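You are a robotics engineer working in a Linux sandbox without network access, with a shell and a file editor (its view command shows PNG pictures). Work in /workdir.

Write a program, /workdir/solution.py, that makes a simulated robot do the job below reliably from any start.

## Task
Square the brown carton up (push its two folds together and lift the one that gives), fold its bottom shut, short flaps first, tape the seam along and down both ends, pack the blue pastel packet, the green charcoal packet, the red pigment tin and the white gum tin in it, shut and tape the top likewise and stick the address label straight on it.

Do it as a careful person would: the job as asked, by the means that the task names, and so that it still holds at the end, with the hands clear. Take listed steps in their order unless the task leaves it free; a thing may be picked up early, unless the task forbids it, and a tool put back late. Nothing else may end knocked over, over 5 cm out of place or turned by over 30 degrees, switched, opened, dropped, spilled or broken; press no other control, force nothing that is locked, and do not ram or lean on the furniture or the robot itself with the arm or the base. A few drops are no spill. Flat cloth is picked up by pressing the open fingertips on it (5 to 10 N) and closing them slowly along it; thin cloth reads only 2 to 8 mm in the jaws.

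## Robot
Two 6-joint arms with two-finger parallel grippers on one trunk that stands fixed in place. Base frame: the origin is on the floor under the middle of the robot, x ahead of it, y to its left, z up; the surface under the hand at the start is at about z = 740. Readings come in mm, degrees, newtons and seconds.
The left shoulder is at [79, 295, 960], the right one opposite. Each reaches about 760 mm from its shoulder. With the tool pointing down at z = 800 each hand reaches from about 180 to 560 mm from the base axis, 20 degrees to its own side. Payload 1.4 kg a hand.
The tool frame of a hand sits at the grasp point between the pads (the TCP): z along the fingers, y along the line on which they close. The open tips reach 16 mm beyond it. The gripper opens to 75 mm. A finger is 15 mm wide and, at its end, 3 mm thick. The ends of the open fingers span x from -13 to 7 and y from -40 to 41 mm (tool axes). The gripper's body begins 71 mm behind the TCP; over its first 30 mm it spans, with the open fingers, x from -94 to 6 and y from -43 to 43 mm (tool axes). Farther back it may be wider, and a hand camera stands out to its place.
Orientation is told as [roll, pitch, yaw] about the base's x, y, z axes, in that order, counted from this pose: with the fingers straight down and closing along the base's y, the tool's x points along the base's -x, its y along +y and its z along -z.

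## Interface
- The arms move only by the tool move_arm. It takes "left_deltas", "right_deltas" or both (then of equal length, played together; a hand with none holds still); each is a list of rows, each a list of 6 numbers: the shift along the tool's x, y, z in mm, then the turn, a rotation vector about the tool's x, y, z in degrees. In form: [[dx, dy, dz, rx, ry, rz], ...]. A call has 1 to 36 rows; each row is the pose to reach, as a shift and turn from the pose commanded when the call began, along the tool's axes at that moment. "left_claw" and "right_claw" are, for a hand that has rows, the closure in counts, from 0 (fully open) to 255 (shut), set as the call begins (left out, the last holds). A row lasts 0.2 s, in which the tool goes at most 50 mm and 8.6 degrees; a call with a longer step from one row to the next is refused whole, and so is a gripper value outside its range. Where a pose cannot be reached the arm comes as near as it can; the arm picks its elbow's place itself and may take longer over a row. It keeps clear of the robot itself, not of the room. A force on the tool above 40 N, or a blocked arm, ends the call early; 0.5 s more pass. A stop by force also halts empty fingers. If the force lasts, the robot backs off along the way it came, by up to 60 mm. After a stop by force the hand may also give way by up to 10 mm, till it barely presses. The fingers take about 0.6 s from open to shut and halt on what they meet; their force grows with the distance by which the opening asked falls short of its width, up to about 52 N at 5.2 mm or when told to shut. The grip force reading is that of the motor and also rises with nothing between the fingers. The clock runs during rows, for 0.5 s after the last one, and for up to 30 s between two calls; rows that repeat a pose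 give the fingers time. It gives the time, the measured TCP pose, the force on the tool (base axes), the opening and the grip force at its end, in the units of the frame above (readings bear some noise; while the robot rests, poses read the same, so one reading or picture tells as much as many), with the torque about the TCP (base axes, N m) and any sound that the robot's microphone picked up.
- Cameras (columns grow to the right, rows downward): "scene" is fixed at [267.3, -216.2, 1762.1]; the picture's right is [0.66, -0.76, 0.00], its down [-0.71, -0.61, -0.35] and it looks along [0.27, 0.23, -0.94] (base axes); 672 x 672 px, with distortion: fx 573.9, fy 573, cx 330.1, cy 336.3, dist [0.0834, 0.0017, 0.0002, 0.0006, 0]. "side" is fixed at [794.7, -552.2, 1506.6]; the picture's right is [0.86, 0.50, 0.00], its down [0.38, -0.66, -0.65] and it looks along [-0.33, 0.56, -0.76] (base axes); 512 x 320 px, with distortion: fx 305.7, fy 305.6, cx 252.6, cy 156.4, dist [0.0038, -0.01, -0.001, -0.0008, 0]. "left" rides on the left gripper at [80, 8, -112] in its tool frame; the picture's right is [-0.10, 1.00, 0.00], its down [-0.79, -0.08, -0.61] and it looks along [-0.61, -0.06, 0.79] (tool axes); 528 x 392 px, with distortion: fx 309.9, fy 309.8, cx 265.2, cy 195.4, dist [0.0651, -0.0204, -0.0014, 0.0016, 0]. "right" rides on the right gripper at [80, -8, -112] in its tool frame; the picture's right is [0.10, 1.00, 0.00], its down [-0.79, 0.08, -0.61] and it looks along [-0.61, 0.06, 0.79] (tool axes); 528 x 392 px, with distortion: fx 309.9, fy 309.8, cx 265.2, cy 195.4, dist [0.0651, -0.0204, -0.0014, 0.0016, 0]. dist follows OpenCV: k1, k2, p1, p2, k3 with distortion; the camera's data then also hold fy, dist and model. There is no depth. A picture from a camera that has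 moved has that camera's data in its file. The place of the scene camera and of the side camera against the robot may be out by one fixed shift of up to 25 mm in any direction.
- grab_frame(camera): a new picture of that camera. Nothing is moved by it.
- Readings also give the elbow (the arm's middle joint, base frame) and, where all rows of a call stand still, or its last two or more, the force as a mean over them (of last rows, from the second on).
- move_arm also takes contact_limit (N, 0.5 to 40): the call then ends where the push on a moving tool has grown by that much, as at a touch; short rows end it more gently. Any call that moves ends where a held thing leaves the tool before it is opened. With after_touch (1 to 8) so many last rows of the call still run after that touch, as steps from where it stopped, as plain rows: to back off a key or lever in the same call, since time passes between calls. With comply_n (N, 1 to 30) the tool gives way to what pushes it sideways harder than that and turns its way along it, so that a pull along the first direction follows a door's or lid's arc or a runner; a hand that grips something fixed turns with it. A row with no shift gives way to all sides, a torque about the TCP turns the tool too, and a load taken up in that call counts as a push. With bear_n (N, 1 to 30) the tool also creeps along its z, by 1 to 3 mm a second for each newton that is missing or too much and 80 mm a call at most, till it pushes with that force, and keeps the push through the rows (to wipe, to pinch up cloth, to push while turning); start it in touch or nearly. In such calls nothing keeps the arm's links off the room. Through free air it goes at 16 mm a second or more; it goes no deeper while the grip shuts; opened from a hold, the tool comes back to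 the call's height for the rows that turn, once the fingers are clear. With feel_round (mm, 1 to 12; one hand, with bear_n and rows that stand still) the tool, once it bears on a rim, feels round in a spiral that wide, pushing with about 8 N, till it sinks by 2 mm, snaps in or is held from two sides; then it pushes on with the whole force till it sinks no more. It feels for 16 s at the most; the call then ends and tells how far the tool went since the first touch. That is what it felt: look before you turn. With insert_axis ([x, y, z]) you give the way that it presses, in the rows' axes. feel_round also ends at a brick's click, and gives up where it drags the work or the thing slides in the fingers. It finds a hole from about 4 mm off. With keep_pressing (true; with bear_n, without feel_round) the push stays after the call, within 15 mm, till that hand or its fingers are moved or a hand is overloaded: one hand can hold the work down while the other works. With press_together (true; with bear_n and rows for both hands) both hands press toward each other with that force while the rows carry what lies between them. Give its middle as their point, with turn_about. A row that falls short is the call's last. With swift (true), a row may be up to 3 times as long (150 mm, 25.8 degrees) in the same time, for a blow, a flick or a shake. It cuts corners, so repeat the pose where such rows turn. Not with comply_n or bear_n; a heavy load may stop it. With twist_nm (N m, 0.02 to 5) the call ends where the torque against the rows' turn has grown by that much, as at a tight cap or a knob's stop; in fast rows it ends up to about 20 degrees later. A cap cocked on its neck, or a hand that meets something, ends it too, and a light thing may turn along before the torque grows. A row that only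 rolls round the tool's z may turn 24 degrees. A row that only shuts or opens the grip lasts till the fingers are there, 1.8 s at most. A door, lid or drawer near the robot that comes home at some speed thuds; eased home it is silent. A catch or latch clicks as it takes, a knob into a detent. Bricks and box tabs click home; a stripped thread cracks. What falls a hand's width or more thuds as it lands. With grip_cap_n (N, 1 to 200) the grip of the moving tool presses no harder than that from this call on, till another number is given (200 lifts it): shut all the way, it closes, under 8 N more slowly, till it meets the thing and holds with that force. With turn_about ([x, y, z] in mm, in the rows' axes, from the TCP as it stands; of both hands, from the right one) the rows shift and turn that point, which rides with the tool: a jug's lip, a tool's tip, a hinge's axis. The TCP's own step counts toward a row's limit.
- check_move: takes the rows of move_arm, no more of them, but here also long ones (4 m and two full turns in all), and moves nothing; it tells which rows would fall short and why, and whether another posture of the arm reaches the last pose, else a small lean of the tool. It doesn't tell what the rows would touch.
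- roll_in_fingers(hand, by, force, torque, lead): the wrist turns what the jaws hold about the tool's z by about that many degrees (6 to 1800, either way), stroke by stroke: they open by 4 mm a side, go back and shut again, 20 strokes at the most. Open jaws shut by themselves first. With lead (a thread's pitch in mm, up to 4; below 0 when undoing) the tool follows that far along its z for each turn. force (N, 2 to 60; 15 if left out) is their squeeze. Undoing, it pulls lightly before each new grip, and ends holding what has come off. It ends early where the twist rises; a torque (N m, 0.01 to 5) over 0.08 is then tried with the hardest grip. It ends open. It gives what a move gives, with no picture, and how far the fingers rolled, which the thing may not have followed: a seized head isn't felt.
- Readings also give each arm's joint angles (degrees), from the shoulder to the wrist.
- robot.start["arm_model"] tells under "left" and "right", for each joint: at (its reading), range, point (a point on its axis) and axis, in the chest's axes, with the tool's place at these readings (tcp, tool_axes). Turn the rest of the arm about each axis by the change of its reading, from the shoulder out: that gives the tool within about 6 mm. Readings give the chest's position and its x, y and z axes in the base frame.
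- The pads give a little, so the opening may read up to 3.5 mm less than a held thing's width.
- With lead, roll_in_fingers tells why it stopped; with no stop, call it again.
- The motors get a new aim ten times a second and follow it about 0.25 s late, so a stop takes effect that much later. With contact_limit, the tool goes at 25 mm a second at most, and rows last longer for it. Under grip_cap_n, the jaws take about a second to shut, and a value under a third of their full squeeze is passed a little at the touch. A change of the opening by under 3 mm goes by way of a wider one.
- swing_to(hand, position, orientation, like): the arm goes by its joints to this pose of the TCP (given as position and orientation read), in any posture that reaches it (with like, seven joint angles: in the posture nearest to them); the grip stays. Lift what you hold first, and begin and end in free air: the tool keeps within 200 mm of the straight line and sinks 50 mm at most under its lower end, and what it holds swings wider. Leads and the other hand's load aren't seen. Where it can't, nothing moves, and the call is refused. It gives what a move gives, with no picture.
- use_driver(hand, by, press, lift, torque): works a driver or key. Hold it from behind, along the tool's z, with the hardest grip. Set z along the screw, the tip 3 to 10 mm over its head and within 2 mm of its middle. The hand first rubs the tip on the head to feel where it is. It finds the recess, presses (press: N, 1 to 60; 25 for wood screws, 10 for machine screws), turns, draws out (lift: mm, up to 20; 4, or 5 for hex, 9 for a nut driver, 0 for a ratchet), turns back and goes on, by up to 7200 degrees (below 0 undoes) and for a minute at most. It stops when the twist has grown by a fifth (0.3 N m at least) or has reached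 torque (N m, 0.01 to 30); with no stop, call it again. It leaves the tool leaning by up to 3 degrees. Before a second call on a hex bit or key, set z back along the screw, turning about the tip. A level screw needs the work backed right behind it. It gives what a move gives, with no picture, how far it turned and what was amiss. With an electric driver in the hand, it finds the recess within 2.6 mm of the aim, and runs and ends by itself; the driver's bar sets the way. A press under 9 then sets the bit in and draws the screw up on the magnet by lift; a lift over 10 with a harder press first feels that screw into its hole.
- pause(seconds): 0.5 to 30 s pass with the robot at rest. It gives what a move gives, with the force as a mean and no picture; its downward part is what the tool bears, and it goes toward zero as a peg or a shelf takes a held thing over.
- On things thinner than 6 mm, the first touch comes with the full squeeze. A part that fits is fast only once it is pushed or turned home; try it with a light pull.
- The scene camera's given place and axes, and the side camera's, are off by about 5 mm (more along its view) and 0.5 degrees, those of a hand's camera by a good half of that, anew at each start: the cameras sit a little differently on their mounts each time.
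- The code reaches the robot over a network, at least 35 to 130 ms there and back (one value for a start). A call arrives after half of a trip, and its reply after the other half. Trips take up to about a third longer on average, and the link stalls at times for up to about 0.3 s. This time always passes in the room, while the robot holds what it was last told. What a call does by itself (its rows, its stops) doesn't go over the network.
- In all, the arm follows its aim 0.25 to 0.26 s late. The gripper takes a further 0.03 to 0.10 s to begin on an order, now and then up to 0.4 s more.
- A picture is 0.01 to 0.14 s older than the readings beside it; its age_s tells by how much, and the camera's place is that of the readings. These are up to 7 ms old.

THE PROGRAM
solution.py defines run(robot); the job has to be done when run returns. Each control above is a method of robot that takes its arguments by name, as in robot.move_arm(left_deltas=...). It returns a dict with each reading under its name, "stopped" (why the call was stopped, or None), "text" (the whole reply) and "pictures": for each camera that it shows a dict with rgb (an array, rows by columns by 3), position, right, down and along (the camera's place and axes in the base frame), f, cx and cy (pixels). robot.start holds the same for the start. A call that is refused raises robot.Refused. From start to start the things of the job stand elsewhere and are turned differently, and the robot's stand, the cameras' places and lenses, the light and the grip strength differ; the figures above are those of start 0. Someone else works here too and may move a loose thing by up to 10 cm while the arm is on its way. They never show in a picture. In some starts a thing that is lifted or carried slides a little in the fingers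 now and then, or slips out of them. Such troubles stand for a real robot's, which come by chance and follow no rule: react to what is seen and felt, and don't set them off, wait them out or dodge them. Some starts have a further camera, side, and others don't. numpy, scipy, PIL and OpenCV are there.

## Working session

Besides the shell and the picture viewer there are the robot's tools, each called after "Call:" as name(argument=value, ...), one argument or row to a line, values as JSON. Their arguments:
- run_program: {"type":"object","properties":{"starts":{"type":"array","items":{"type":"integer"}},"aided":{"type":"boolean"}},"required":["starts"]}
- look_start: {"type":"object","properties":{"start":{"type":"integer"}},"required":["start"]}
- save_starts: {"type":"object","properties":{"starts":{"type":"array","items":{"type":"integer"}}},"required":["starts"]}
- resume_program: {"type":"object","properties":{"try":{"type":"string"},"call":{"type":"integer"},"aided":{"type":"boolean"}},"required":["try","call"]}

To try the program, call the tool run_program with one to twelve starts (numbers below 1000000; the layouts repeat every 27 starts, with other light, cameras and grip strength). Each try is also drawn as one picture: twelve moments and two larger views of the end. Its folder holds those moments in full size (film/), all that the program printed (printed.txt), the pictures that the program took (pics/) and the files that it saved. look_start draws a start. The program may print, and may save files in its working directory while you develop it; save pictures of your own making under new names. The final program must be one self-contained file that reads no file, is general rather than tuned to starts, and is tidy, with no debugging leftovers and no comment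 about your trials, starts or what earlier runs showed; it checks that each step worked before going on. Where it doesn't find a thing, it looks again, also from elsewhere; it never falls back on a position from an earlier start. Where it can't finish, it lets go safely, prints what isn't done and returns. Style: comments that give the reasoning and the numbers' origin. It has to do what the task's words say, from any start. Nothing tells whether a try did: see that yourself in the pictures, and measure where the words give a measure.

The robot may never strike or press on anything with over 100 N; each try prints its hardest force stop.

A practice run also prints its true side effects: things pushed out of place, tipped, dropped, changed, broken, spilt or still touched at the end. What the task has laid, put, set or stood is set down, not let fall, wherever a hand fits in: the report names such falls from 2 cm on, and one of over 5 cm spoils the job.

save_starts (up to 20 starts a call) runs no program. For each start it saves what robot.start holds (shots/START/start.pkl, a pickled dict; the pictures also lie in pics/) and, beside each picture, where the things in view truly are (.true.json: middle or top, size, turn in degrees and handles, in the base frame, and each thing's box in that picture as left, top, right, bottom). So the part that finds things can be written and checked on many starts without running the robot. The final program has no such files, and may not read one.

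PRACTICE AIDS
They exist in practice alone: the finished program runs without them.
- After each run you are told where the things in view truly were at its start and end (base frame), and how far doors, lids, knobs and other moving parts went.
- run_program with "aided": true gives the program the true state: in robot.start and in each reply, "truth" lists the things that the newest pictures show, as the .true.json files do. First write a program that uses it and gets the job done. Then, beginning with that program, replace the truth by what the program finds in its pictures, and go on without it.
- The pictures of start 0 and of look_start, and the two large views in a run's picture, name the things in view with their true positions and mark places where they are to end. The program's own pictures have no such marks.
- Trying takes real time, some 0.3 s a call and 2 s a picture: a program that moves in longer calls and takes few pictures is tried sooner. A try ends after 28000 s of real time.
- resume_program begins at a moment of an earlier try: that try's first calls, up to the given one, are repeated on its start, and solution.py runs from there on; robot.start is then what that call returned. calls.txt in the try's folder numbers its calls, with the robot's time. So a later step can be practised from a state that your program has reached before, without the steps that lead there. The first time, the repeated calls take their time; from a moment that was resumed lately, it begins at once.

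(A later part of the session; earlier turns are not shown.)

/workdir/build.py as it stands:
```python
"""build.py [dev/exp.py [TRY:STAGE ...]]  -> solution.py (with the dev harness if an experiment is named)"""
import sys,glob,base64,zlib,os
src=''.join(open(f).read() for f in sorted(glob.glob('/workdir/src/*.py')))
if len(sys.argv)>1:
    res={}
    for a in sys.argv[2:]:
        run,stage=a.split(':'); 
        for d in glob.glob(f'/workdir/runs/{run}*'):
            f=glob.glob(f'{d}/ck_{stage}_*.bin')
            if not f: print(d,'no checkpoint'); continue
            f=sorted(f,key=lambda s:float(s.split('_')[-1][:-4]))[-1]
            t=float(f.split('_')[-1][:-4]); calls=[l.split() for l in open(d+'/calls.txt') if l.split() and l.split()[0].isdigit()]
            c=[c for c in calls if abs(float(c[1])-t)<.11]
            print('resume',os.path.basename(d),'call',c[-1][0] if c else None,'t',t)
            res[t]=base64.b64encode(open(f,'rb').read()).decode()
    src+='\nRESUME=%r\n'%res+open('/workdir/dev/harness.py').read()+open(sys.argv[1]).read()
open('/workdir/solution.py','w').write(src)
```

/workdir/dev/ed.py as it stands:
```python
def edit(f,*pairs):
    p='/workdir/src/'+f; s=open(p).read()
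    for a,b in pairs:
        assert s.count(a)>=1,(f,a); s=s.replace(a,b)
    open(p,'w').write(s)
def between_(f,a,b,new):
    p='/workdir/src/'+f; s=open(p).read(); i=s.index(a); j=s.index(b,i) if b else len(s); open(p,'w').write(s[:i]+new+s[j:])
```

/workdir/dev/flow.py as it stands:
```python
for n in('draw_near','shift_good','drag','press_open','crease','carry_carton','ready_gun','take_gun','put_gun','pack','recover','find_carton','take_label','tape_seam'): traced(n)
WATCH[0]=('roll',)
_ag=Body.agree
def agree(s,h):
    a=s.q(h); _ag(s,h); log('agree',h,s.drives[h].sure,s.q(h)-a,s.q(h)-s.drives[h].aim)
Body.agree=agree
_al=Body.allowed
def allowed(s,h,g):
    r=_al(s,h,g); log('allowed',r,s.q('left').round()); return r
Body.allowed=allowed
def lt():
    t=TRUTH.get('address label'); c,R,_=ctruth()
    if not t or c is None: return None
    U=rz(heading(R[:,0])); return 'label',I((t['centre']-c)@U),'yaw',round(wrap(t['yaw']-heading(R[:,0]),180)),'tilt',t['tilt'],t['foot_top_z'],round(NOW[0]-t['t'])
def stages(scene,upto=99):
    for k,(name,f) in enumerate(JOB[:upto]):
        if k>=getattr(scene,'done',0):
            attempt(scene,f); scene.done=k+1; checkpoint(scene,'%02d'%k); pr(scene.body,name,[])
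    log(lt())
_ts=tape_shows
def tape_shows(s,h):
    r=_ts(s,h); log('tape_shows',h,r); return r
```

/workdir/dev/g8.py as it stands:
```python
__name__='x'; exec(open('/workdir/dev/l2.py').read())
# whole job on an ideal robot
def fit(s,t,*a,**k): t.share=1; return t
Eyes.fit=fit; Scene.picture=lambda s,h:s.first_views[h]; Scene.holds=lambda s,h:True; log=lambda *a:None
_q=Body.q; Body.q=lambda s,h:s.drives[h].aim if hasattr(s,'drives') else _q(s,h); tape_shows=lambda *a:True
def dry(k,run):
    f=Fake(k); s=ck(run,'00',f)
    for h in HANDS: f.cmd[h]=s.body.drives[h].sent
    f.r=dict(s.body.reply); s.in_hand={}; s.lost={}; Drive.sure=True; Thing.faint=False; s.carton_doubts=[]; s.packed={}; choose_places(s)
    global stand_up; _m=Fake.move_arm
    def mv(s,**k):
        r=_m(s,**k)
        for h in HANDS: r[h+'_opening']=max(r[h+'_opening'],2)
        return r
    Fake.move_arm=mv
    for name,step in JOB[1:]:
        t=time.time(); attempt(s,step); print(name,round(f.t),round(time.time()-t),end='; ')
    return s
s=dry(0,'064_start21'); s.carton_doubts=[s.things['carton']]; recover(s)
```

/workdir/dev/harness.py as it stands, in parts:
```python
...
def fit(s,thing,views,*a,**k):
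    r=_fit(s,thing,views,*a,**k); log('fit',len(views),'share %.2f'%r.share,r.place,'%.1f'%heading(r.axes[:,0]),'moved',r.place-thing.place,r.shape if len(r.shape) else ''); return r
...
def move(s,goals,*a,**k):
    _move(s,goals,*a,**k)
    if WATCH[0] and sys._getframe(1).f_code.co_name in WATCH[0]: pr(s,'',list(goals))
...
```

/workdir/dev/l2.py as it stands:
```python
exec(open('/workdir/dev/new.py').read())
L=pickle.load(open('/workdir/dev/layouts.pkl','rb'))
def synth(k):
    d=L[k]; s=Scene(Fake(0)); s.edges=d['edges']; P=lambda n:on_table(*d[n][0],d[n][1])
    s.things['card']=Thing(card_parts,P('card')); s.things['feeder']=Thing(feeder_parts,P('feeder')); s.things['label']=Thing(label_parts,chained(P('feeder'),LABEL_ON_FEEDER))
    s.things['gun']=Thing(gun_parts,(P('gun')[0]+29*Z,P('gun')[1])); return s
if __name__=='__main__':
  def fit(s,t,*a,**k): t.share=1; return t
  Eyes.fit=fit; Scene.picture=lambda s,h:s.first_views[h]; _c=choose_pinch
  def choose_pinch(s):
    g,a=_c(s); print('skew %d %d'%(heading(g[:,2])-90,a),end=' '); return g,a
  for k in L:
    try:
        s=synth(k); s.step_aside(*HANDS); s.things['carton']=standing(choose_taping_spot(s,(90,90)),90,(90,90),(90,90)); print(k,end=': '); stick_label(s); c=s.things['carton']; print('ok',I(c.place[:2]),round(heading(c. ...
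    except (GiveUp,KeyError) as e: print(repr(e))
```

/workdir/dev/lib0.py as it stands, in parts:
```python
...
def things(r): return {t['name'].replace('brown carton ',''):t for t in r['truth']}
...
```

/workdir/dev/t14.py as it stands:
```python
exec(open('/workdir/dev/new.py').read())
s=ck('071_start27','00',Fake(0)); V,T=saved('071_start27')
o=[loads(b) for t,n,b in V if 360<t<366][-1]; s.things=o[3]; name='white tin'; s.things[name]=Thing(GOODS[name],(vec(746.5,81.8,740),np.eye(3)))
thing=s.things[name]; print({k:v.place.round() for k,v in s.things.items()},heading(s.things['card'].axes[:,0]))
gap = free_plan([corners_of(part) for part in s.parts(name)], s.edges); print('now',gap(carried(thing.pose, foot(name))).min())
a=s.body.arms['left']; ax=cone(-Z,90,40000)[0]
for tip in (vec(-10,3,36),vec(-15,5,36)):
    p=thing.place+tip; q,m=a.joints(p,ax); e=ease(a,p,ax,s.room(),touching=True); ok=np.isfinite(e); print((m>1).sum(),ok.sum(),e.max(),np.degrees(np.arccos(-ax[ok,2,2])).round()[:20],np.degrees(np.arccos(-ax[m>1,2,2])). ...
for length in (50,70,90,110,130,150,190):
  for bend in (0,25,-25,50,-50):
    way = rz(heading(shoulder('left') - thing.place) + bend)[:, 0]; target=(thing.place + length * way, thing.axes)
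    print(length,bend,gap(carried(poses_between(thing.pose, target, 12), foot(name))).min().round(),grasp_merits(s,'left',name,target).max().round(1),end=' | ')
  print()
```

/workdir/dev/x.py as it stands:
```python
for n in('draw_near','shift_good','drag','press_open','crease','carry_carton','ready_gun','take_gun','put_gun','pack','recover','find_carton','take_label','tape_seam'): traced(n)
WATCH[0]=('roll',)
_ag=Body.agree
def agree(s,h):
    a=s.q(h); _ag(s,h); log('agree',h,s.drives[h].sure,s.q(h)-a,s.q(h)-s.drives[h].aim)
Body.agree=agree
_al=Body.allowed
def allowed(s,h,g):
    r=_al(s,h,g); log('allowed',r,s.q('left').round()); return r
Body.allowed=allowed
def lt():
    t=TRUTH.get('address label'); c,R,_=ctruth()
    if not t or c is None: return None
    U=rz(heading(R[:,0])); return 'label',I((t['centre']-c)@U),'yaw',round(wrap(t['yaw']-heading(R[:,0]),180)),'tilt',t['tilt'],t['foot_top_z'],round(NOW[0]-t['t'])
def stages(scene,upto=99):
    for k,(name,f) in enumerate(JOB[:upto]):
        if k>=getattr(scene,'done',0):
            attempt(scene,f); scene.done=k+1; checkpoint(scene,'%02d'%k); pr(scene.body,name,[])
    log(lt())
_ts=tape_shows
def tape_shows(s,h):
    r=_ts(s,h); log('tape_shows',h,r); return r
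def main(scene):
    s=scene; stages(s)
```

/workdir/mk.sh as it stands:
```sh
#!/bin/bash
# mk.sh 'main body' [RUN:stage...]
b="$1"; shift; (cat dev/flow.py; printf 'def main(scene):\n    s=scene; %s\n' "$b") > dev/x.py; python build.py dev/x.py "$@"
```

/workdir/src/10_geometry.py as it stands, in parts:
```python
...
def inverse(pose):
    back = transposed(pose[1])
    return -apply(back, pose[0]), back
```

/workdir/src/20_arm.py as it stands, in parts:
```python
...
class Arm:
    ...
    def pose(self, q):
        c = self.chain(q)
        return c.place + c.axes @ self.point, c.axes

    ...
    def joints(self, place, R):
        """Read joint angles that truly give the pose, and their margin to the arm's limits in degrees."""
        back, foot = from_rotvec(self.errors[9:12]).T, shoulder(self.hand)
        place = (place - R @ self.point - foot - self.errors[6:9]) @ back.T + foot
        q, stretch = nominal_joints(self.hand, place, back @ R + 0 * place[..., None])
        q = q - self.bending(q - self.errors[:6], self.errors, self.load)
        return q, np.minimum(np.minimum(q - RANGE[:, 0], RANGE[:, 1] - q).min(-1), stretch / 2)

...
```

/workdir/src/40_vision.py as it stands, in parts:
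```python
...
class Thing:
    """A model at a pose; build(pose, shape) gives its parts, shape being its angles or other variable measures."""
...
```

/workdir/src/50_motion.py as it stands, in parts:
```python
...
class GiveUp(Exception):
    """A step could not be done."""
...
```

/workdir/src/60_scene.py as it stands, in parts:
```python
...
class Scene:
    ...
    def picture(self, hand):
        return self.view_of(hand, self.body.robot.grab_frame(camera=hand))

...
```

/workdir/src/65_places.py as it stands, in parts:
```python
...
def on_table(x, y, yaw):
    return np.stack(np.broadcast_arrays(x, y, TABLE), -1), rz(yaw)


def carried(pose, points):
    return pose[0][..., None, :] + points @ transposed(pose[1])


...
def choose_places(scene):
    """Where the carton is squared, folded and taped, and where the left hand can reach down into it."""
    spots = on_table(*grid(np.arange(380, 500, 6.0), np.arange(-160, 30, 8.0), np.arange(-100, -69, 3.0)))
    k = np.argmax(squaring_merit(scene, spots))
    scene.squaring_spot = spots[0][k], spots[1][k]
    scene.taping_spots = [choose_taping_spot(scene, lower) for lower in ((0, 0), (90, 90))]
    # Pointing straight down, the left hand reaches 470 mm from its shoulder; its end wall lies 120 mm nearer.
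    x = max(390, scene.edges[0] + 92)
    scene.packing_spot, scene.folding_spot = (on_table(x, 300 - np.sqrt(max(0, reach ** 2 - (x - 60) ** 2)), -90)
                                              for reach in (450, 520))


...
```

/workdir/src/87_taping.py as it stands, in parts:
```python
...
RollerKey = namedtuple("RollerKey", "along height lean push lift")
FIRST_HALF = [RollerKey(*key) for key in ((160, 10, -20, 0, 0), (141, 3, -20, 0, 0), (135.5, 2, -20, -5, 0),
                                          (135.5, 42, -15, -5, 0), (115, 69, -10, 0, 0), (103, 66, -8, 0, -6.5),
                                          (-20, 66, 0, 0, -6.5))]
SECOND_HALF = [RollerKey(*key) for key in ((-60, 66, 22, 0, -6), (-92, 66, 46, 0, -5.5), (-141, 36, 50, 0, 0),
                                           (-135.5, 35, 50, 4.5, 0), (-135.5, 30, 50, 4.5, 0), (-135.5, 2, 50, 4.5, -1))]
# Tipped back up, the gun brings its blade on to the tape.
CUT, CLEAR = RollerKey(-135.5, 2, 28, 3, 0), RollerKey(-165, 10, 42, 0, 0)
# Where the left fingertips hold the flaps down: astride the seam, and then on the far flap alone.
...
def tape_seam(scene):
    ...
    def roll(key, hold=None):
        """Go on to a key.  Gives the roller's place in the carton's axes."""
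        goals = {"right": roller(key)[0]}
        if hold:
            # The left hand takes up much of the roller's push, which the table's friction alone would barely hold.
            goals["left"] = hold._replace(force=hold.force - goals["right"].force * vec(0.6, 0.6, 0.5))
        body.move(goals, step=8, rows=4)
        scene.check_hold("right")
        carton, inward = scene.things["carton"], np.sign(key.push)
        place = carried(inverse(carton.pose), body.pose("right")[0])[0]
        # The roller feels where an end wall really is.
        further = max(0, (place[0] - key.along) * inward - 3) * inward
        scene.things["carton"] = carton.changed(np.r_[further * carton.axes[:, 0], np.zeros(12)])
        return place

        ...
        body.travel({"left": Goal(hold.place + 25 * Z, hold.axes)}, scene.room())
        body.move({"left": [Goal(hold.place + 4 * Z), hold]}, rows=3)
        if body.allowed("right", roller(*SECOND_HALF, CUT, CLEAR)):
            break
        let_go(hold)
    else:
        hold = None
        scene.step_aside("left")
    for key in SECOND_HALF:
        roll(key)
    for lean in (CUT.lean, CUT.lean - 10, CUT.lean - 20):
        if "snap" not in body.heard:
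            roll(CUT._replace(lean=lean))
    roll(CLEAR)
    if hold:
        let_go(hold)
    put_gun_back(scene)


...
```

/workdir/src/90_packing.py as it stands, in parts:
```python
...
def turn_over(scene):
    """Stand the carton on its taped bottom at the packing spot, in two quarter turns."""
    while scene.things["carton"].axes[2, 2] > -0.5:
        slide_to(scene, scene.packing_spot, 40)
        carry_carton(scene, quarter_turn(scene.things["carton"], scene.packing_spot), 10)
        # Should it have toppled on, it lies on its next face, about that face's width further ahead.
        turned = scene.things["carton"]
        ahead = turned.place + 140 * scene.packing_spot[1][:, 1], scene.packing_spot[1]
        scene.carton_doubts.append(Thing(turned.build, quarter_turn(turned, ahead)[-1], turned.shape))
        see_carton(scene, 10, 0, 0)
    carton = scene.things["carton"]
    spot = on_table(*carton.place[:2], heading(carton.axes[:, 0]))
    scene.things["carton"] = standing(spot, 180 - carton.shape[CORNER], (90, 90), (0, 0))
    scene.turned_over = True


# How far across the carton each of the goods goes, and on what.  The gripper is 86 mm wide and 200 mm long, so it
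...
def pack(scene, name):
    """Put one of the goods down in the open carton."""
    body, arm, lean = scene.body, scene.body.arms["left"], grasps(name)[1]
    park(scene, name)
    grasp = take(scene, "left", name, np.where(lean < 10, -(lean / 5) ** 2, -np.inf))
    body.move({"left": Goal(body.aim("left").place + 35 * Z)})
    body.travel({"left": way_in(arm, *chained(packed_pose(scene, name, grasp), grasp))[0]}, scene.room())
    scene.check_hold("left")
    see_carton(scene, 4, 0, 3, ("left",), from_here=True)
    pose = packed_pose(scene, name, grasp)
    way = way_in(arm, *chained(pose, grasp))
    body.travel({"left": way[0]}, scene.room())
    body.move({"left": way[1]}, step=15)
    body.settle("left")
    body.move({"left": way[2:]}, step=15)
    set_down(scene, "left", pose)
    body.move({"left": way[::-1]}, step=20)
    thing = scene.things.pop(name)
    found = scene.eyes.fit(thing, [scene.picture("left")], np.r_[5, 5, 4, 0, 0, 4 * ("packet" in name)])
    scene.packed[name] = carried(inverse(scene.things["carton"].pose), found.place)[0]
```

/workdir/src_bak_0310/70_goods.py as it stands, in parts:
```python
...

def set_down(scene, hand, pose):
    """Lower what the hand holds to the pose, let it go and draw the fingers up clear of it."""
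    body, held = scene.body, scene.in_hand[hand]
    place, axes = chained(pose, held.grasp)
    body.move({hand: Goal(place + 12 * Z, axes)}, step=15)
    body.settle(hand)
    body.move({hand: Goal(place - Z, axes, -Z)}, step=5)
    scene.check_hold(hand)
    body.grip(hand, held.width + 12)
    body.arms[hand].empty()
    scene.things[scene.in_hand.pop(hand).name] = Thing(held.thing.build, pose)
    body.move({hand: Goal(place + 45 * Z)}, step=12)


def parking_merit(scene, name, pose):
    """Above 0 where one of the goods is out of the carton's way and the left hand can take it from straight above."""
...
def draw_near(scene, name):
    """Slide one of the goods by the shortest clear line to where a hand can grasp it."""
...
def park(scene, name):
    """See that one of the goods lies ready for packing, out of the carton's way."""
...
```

```bash
cd /workdir && cat > /tmp/e1.py <<'EOF'
exec(open('/workdir/dev/ed.py').read())
edit('87_taping.py',
('''(135.5, 42, -15, -5, 0), (115, 69, -10, 0, 0), (103, 66, -8, 0, -6.5),
                                          (-20, 66, 0, 0, -6.5))]''','''(135.5, 42, -15, -5, 0), (109, 70, -10, 0, 0), (94, 66, -8, 0, -6.5),
                                          (-20, 66, 0, 0, -6.5))]'''),
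('''SECOND_HALF = [RollerKey(*key) for key in ((-60, 66, 22, 0, -6), (-92, 66, 46, 0, -5.5), (-141, 36, 50, 0, 0),
                                           (-135.5, 35, 50, 4.5, 0), (-135.5, 30, 50, 4.5, 0), (-135.5, 2, 50, 4.5, -1))]''',
'''# At the left end the gun leans far over, and the wrist gives by some 7 mm under the push.
SECOND_HALF = [RollerKey(*key) for key in ((-60, 66, 22, 0, -6), (-92, 66, 46, 0, -5.5), (-141, 29, 50, 0, 0),
                                           (-129, 27, 50, 4.5, 0), (-129, 24, 50, 4.5, -0.5), (-129, -1, 50, 4.5, -1))]'''),
('''CUT, CLEAR = RollerKey(-135.5, 2, 28, 3, 0), RollerKey(-165, 10, 42, 0, 0)''','''CUT, CLEAR = RollerKey(-129, 0, 28, 3, 0), RollerKey(-160, 10, 42, 0, 0)'''),
('''        carton, inward = scene.things["carton"], np.sign(key.push)
        place = carried(inverse(carton.pose), body.pose("right")[0])[0]
        # The roller feels where an end wall really is.
        further = max(0, (place[0] - key.along) * inward - 3) * inward
''','''        carton = scene.things["carton"]
        place = carried(inverse(carton.pose), body.pose("right")[0])[0]
        # Well below the top edge, the roller feels where an end wall really is.
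        inward = np.sign(key.push) * (place[2] < 45)
        further = max(0, (place[0] - key.along) * inward - 3) * inward
'''),
('''    for key in SECOND_HALF:
        roll(key)
''','''    for key in SECOND_HALF:
        place = roll(key)
    if place[2] > 25:
        raise GiveUp("the roller did not come down the end wall")
'''))
edit('70_goods.py',
('''def set_down(scene, hand, pose):
    """Lower what the hand holds to the pose, let it go and draw the fingers up clear of it."""
''','''def let_down(scene, hand, pose):
    """Lower what the hand holds to the pose and let it go."""
'''),
('''    body.move({hand: Goal(place + 45 * Z)}, step=12)


def parking''','''

def set_down(scene, hand, pose):
    let_down(scene, hand, pose)
    scene.body.move({hand: Goal(scene.body.aim(hand).place + 45 * Z)}, step=12)


def parking'''))
edit('90_packing.py',
('''    park(scene, name)
    grasp =''','''    if name in scene.packed:
        return
    park(scene, name)
    grasp ='''),
('''    set_down(scene, "left", pose)
    body.move({"left": way[::-1]}, step=20)
    thing = scene.things.pop(name)
    found = scene.eyes.fit(thing, [scene.picture("left")], np.r_[5, 5, 4, 0, 0, 4 * ("packet" in name)])
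    scene.packed[name] = carried(inverse(scene.things["carton"].pose), found.place)[0]
''','''    let_down(scene, "left", pose)
    thing, into_carton = scene.things.pop(name), inverse(scene.things["carton"].pose)
    scene.packed[name] = carried(into_carton, thing.place)[0]
    body.move({"left": way[-1]}, step=12)
    body.move({"left": way[-2::-1]}, step=20)
    found = scene.eyes.fit(thing, [scene.picture("left")], np.r_[5, 5, 4, 0, 0, 4 * ("packet" in name)])
    scene.packed[name] = carried(into_carton, found.place)[0]
'''))
edit('65_places.py',('(450, 520)','(440, 520)'))
EOF
python /tmp/e1.py && cat > /tmp/t1.py <<'EOF'
exec(open('/workdir/dev/new.py').read())
a=Arm('left')
for x in (390,440):
  for reach in (430,440,450):
    spot=on_table(x,300-np.sqrt(reach**2-(x-60)**2),-90)
    print(x,reach,[a.joints(carried(spot,vec(4+d,33+d,z))[0],spot[1]@DOWN)[1].round(1) for d in (0,14) for z in (12,45,57,90)])
EOF
python /tmp/t1.py; sed -i "s/^thing=s.things\[name\];/s.things['card']=Thing(card_parts,on_table(697,-200,-86)); thing=s.things[name];/" dev/t14.py; cat >> dev/t14.py <<'EOF'
drag=lambda *a: print('DRAG',a[2],a[3][0],a[4])
for p in ((746.5,81.8),(760,60),(735,20),(720,-20)):
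    s.things[name]=Thing(GOODS[name],(vec(*p,740),np.eye(3)))
    try: draw_near(s,name)
    except GiveUp as e: print(p,e)
EOF
python dev/t14.py
```

```text
390 430 [np.float64(23.6), np.float64(21.2), np.float64(20.0), np.float64(16.2), np.float64(13.7), np.float64(11.5), np.float64(10.4), np.float64(6.6)]
390 440 [np.float64(18.4), np.float64(16.1), np.float64(15.0), np.float64(11.2), np.float64(8.6), np.float64(6.3), np.float64(5.3), np.float64(-3.8)]
390 450 [np.float64(13.3), np.float64(11.0), np.float64(9.9), np.float64(6.2), np.float64(2.1), np.float64(-5.3), np.float64(-12.0), np.float64(-16.6)]
440 430 [np.float64(25.5), np.float64(23.1), np.float64(22.0), np.float64(18.1), np.float64(16.0), np.float64(13.7), np.float64(12.6), np.float64(8.8)]
440 440 [np.float64(20.1), np.float64(17.8), np.float64(16.6), np.float64(12.8), np.float64(10.4), np.float64(8.2), np.float64(7.1), np.float64(2.1)]
440 450 [np.float64(14.7), np.float64(12.5), np.float64(11.4), np.float64(7.6), np.float64(5.0), np.float64(0.4), np.float64(-3.2), np.float64(-16.6)]
{'carton': array([450., -17., 740.]), 'gun': array([ 621., -469.,  769.]), 'card': array([ 697., -200.,  740.]), 'label': array([645., 200., 815.]), 'feeder': array([671., 202., 740.]), 'green packet': array([460., 460., 740.]), 'blue packet': array([360., 420., 740.]), 'red tin': array([490., 350., 740.]), 'white tin': array([746.,  82., 740.])} -86.0
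now 40.0
3945 204 0.0 [57. 56. 57. 44. 58. 53. 49. 55. 55. 57. 51. 41. 52. 69. 48. 38. 60. 68. 52. 53.] 38.11411254285481
4207 236 0.0 [57. 56. 57. 44. 58. 53. 49. 55. 55. 57. 41. 52. 69. 48. 38. 60. 68. 52. 56. 53.] 37.405416812739844
50 0 28.0 -inf | 50 25 40.0 -2.0 | 50 -25 8.0 -inf | 50 50 20.0 -2.2 | 50 -50 0.0 -inf | 
70 0 20.0 -inf | 70 25 37.0 -1.3 | 70 -25 0.0 -inf | 70 50 8.0 -1.8 | 70 -50 0.0 -inf | 
90 0 12.0 -inf | 90 25 37.0 -0.8 | 90 -25 0.0 -inf | 90 50 4.0 -1.3 | 90 -50 0.0 -inf | 
110 0 4.0 -inf | 110 25 24.0 -0.6 | 110 -25 0.0 -inf | 110 50 0.0 -1.0 | 110 -50 0.0 -inf | 
130 0 0.0 -1.2 | 130 25 4.0 -0.5 | 130 -25 0.0 -inf | 130 50 4.0 -0.9 | 130 -50 0.0 -inf | 
150 0 0.0 -0.4 | 150 25 0.0 -0.4 | 150 -25 0.0 -inf | 150 50 4.0 -0.8 | 150 -50 0.0 -inf | 
190 0 0.0 -0.0 | 190 25 0.0 -2.1 | 190 -25 0.0 -inf | 190 50 0.0 -2.2 | 190 -50 0.0 -inf | 
DRAG {np.str_('left'): array([[ 9.92,  1.28, 36.  ]])} [696.91  75.39 740.  ] 4.5
DRAG {np.str_('left'): array([[ 9.94,  1.06, 36.  ]])} [690.39  52.59 740.  ] 4.5
DRAG {np.str_('left'): array([[ 9.24, -3.83, 36.  ]])} [688.82  39.16 740.  ] 4.5
DRAG {np.str_('left'): array([[ 2.44, -9.7 , 36.  ]])} [698.02  67.28 740.  ] 4.5
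```

```bash
cd /workdir && python dev/g8.py 2>&1 | tail -5; ./mk.sh "stages(s)"
```

```text
clear the table 70 2; square the carton up 119 2; stand the carton up 144 1; fold the short bottom flaps 176 4; fold the long bottom flaps 234 4; tape the bottom 357 3; turn the carton over 430 2; pack the goods 536 1; fold the short top flaps 591 5; fold the long top flaps 643 3; tape the top 750 2; put the gun back 769 0; lay the label on 895 2; press the label on 947 0; 
```

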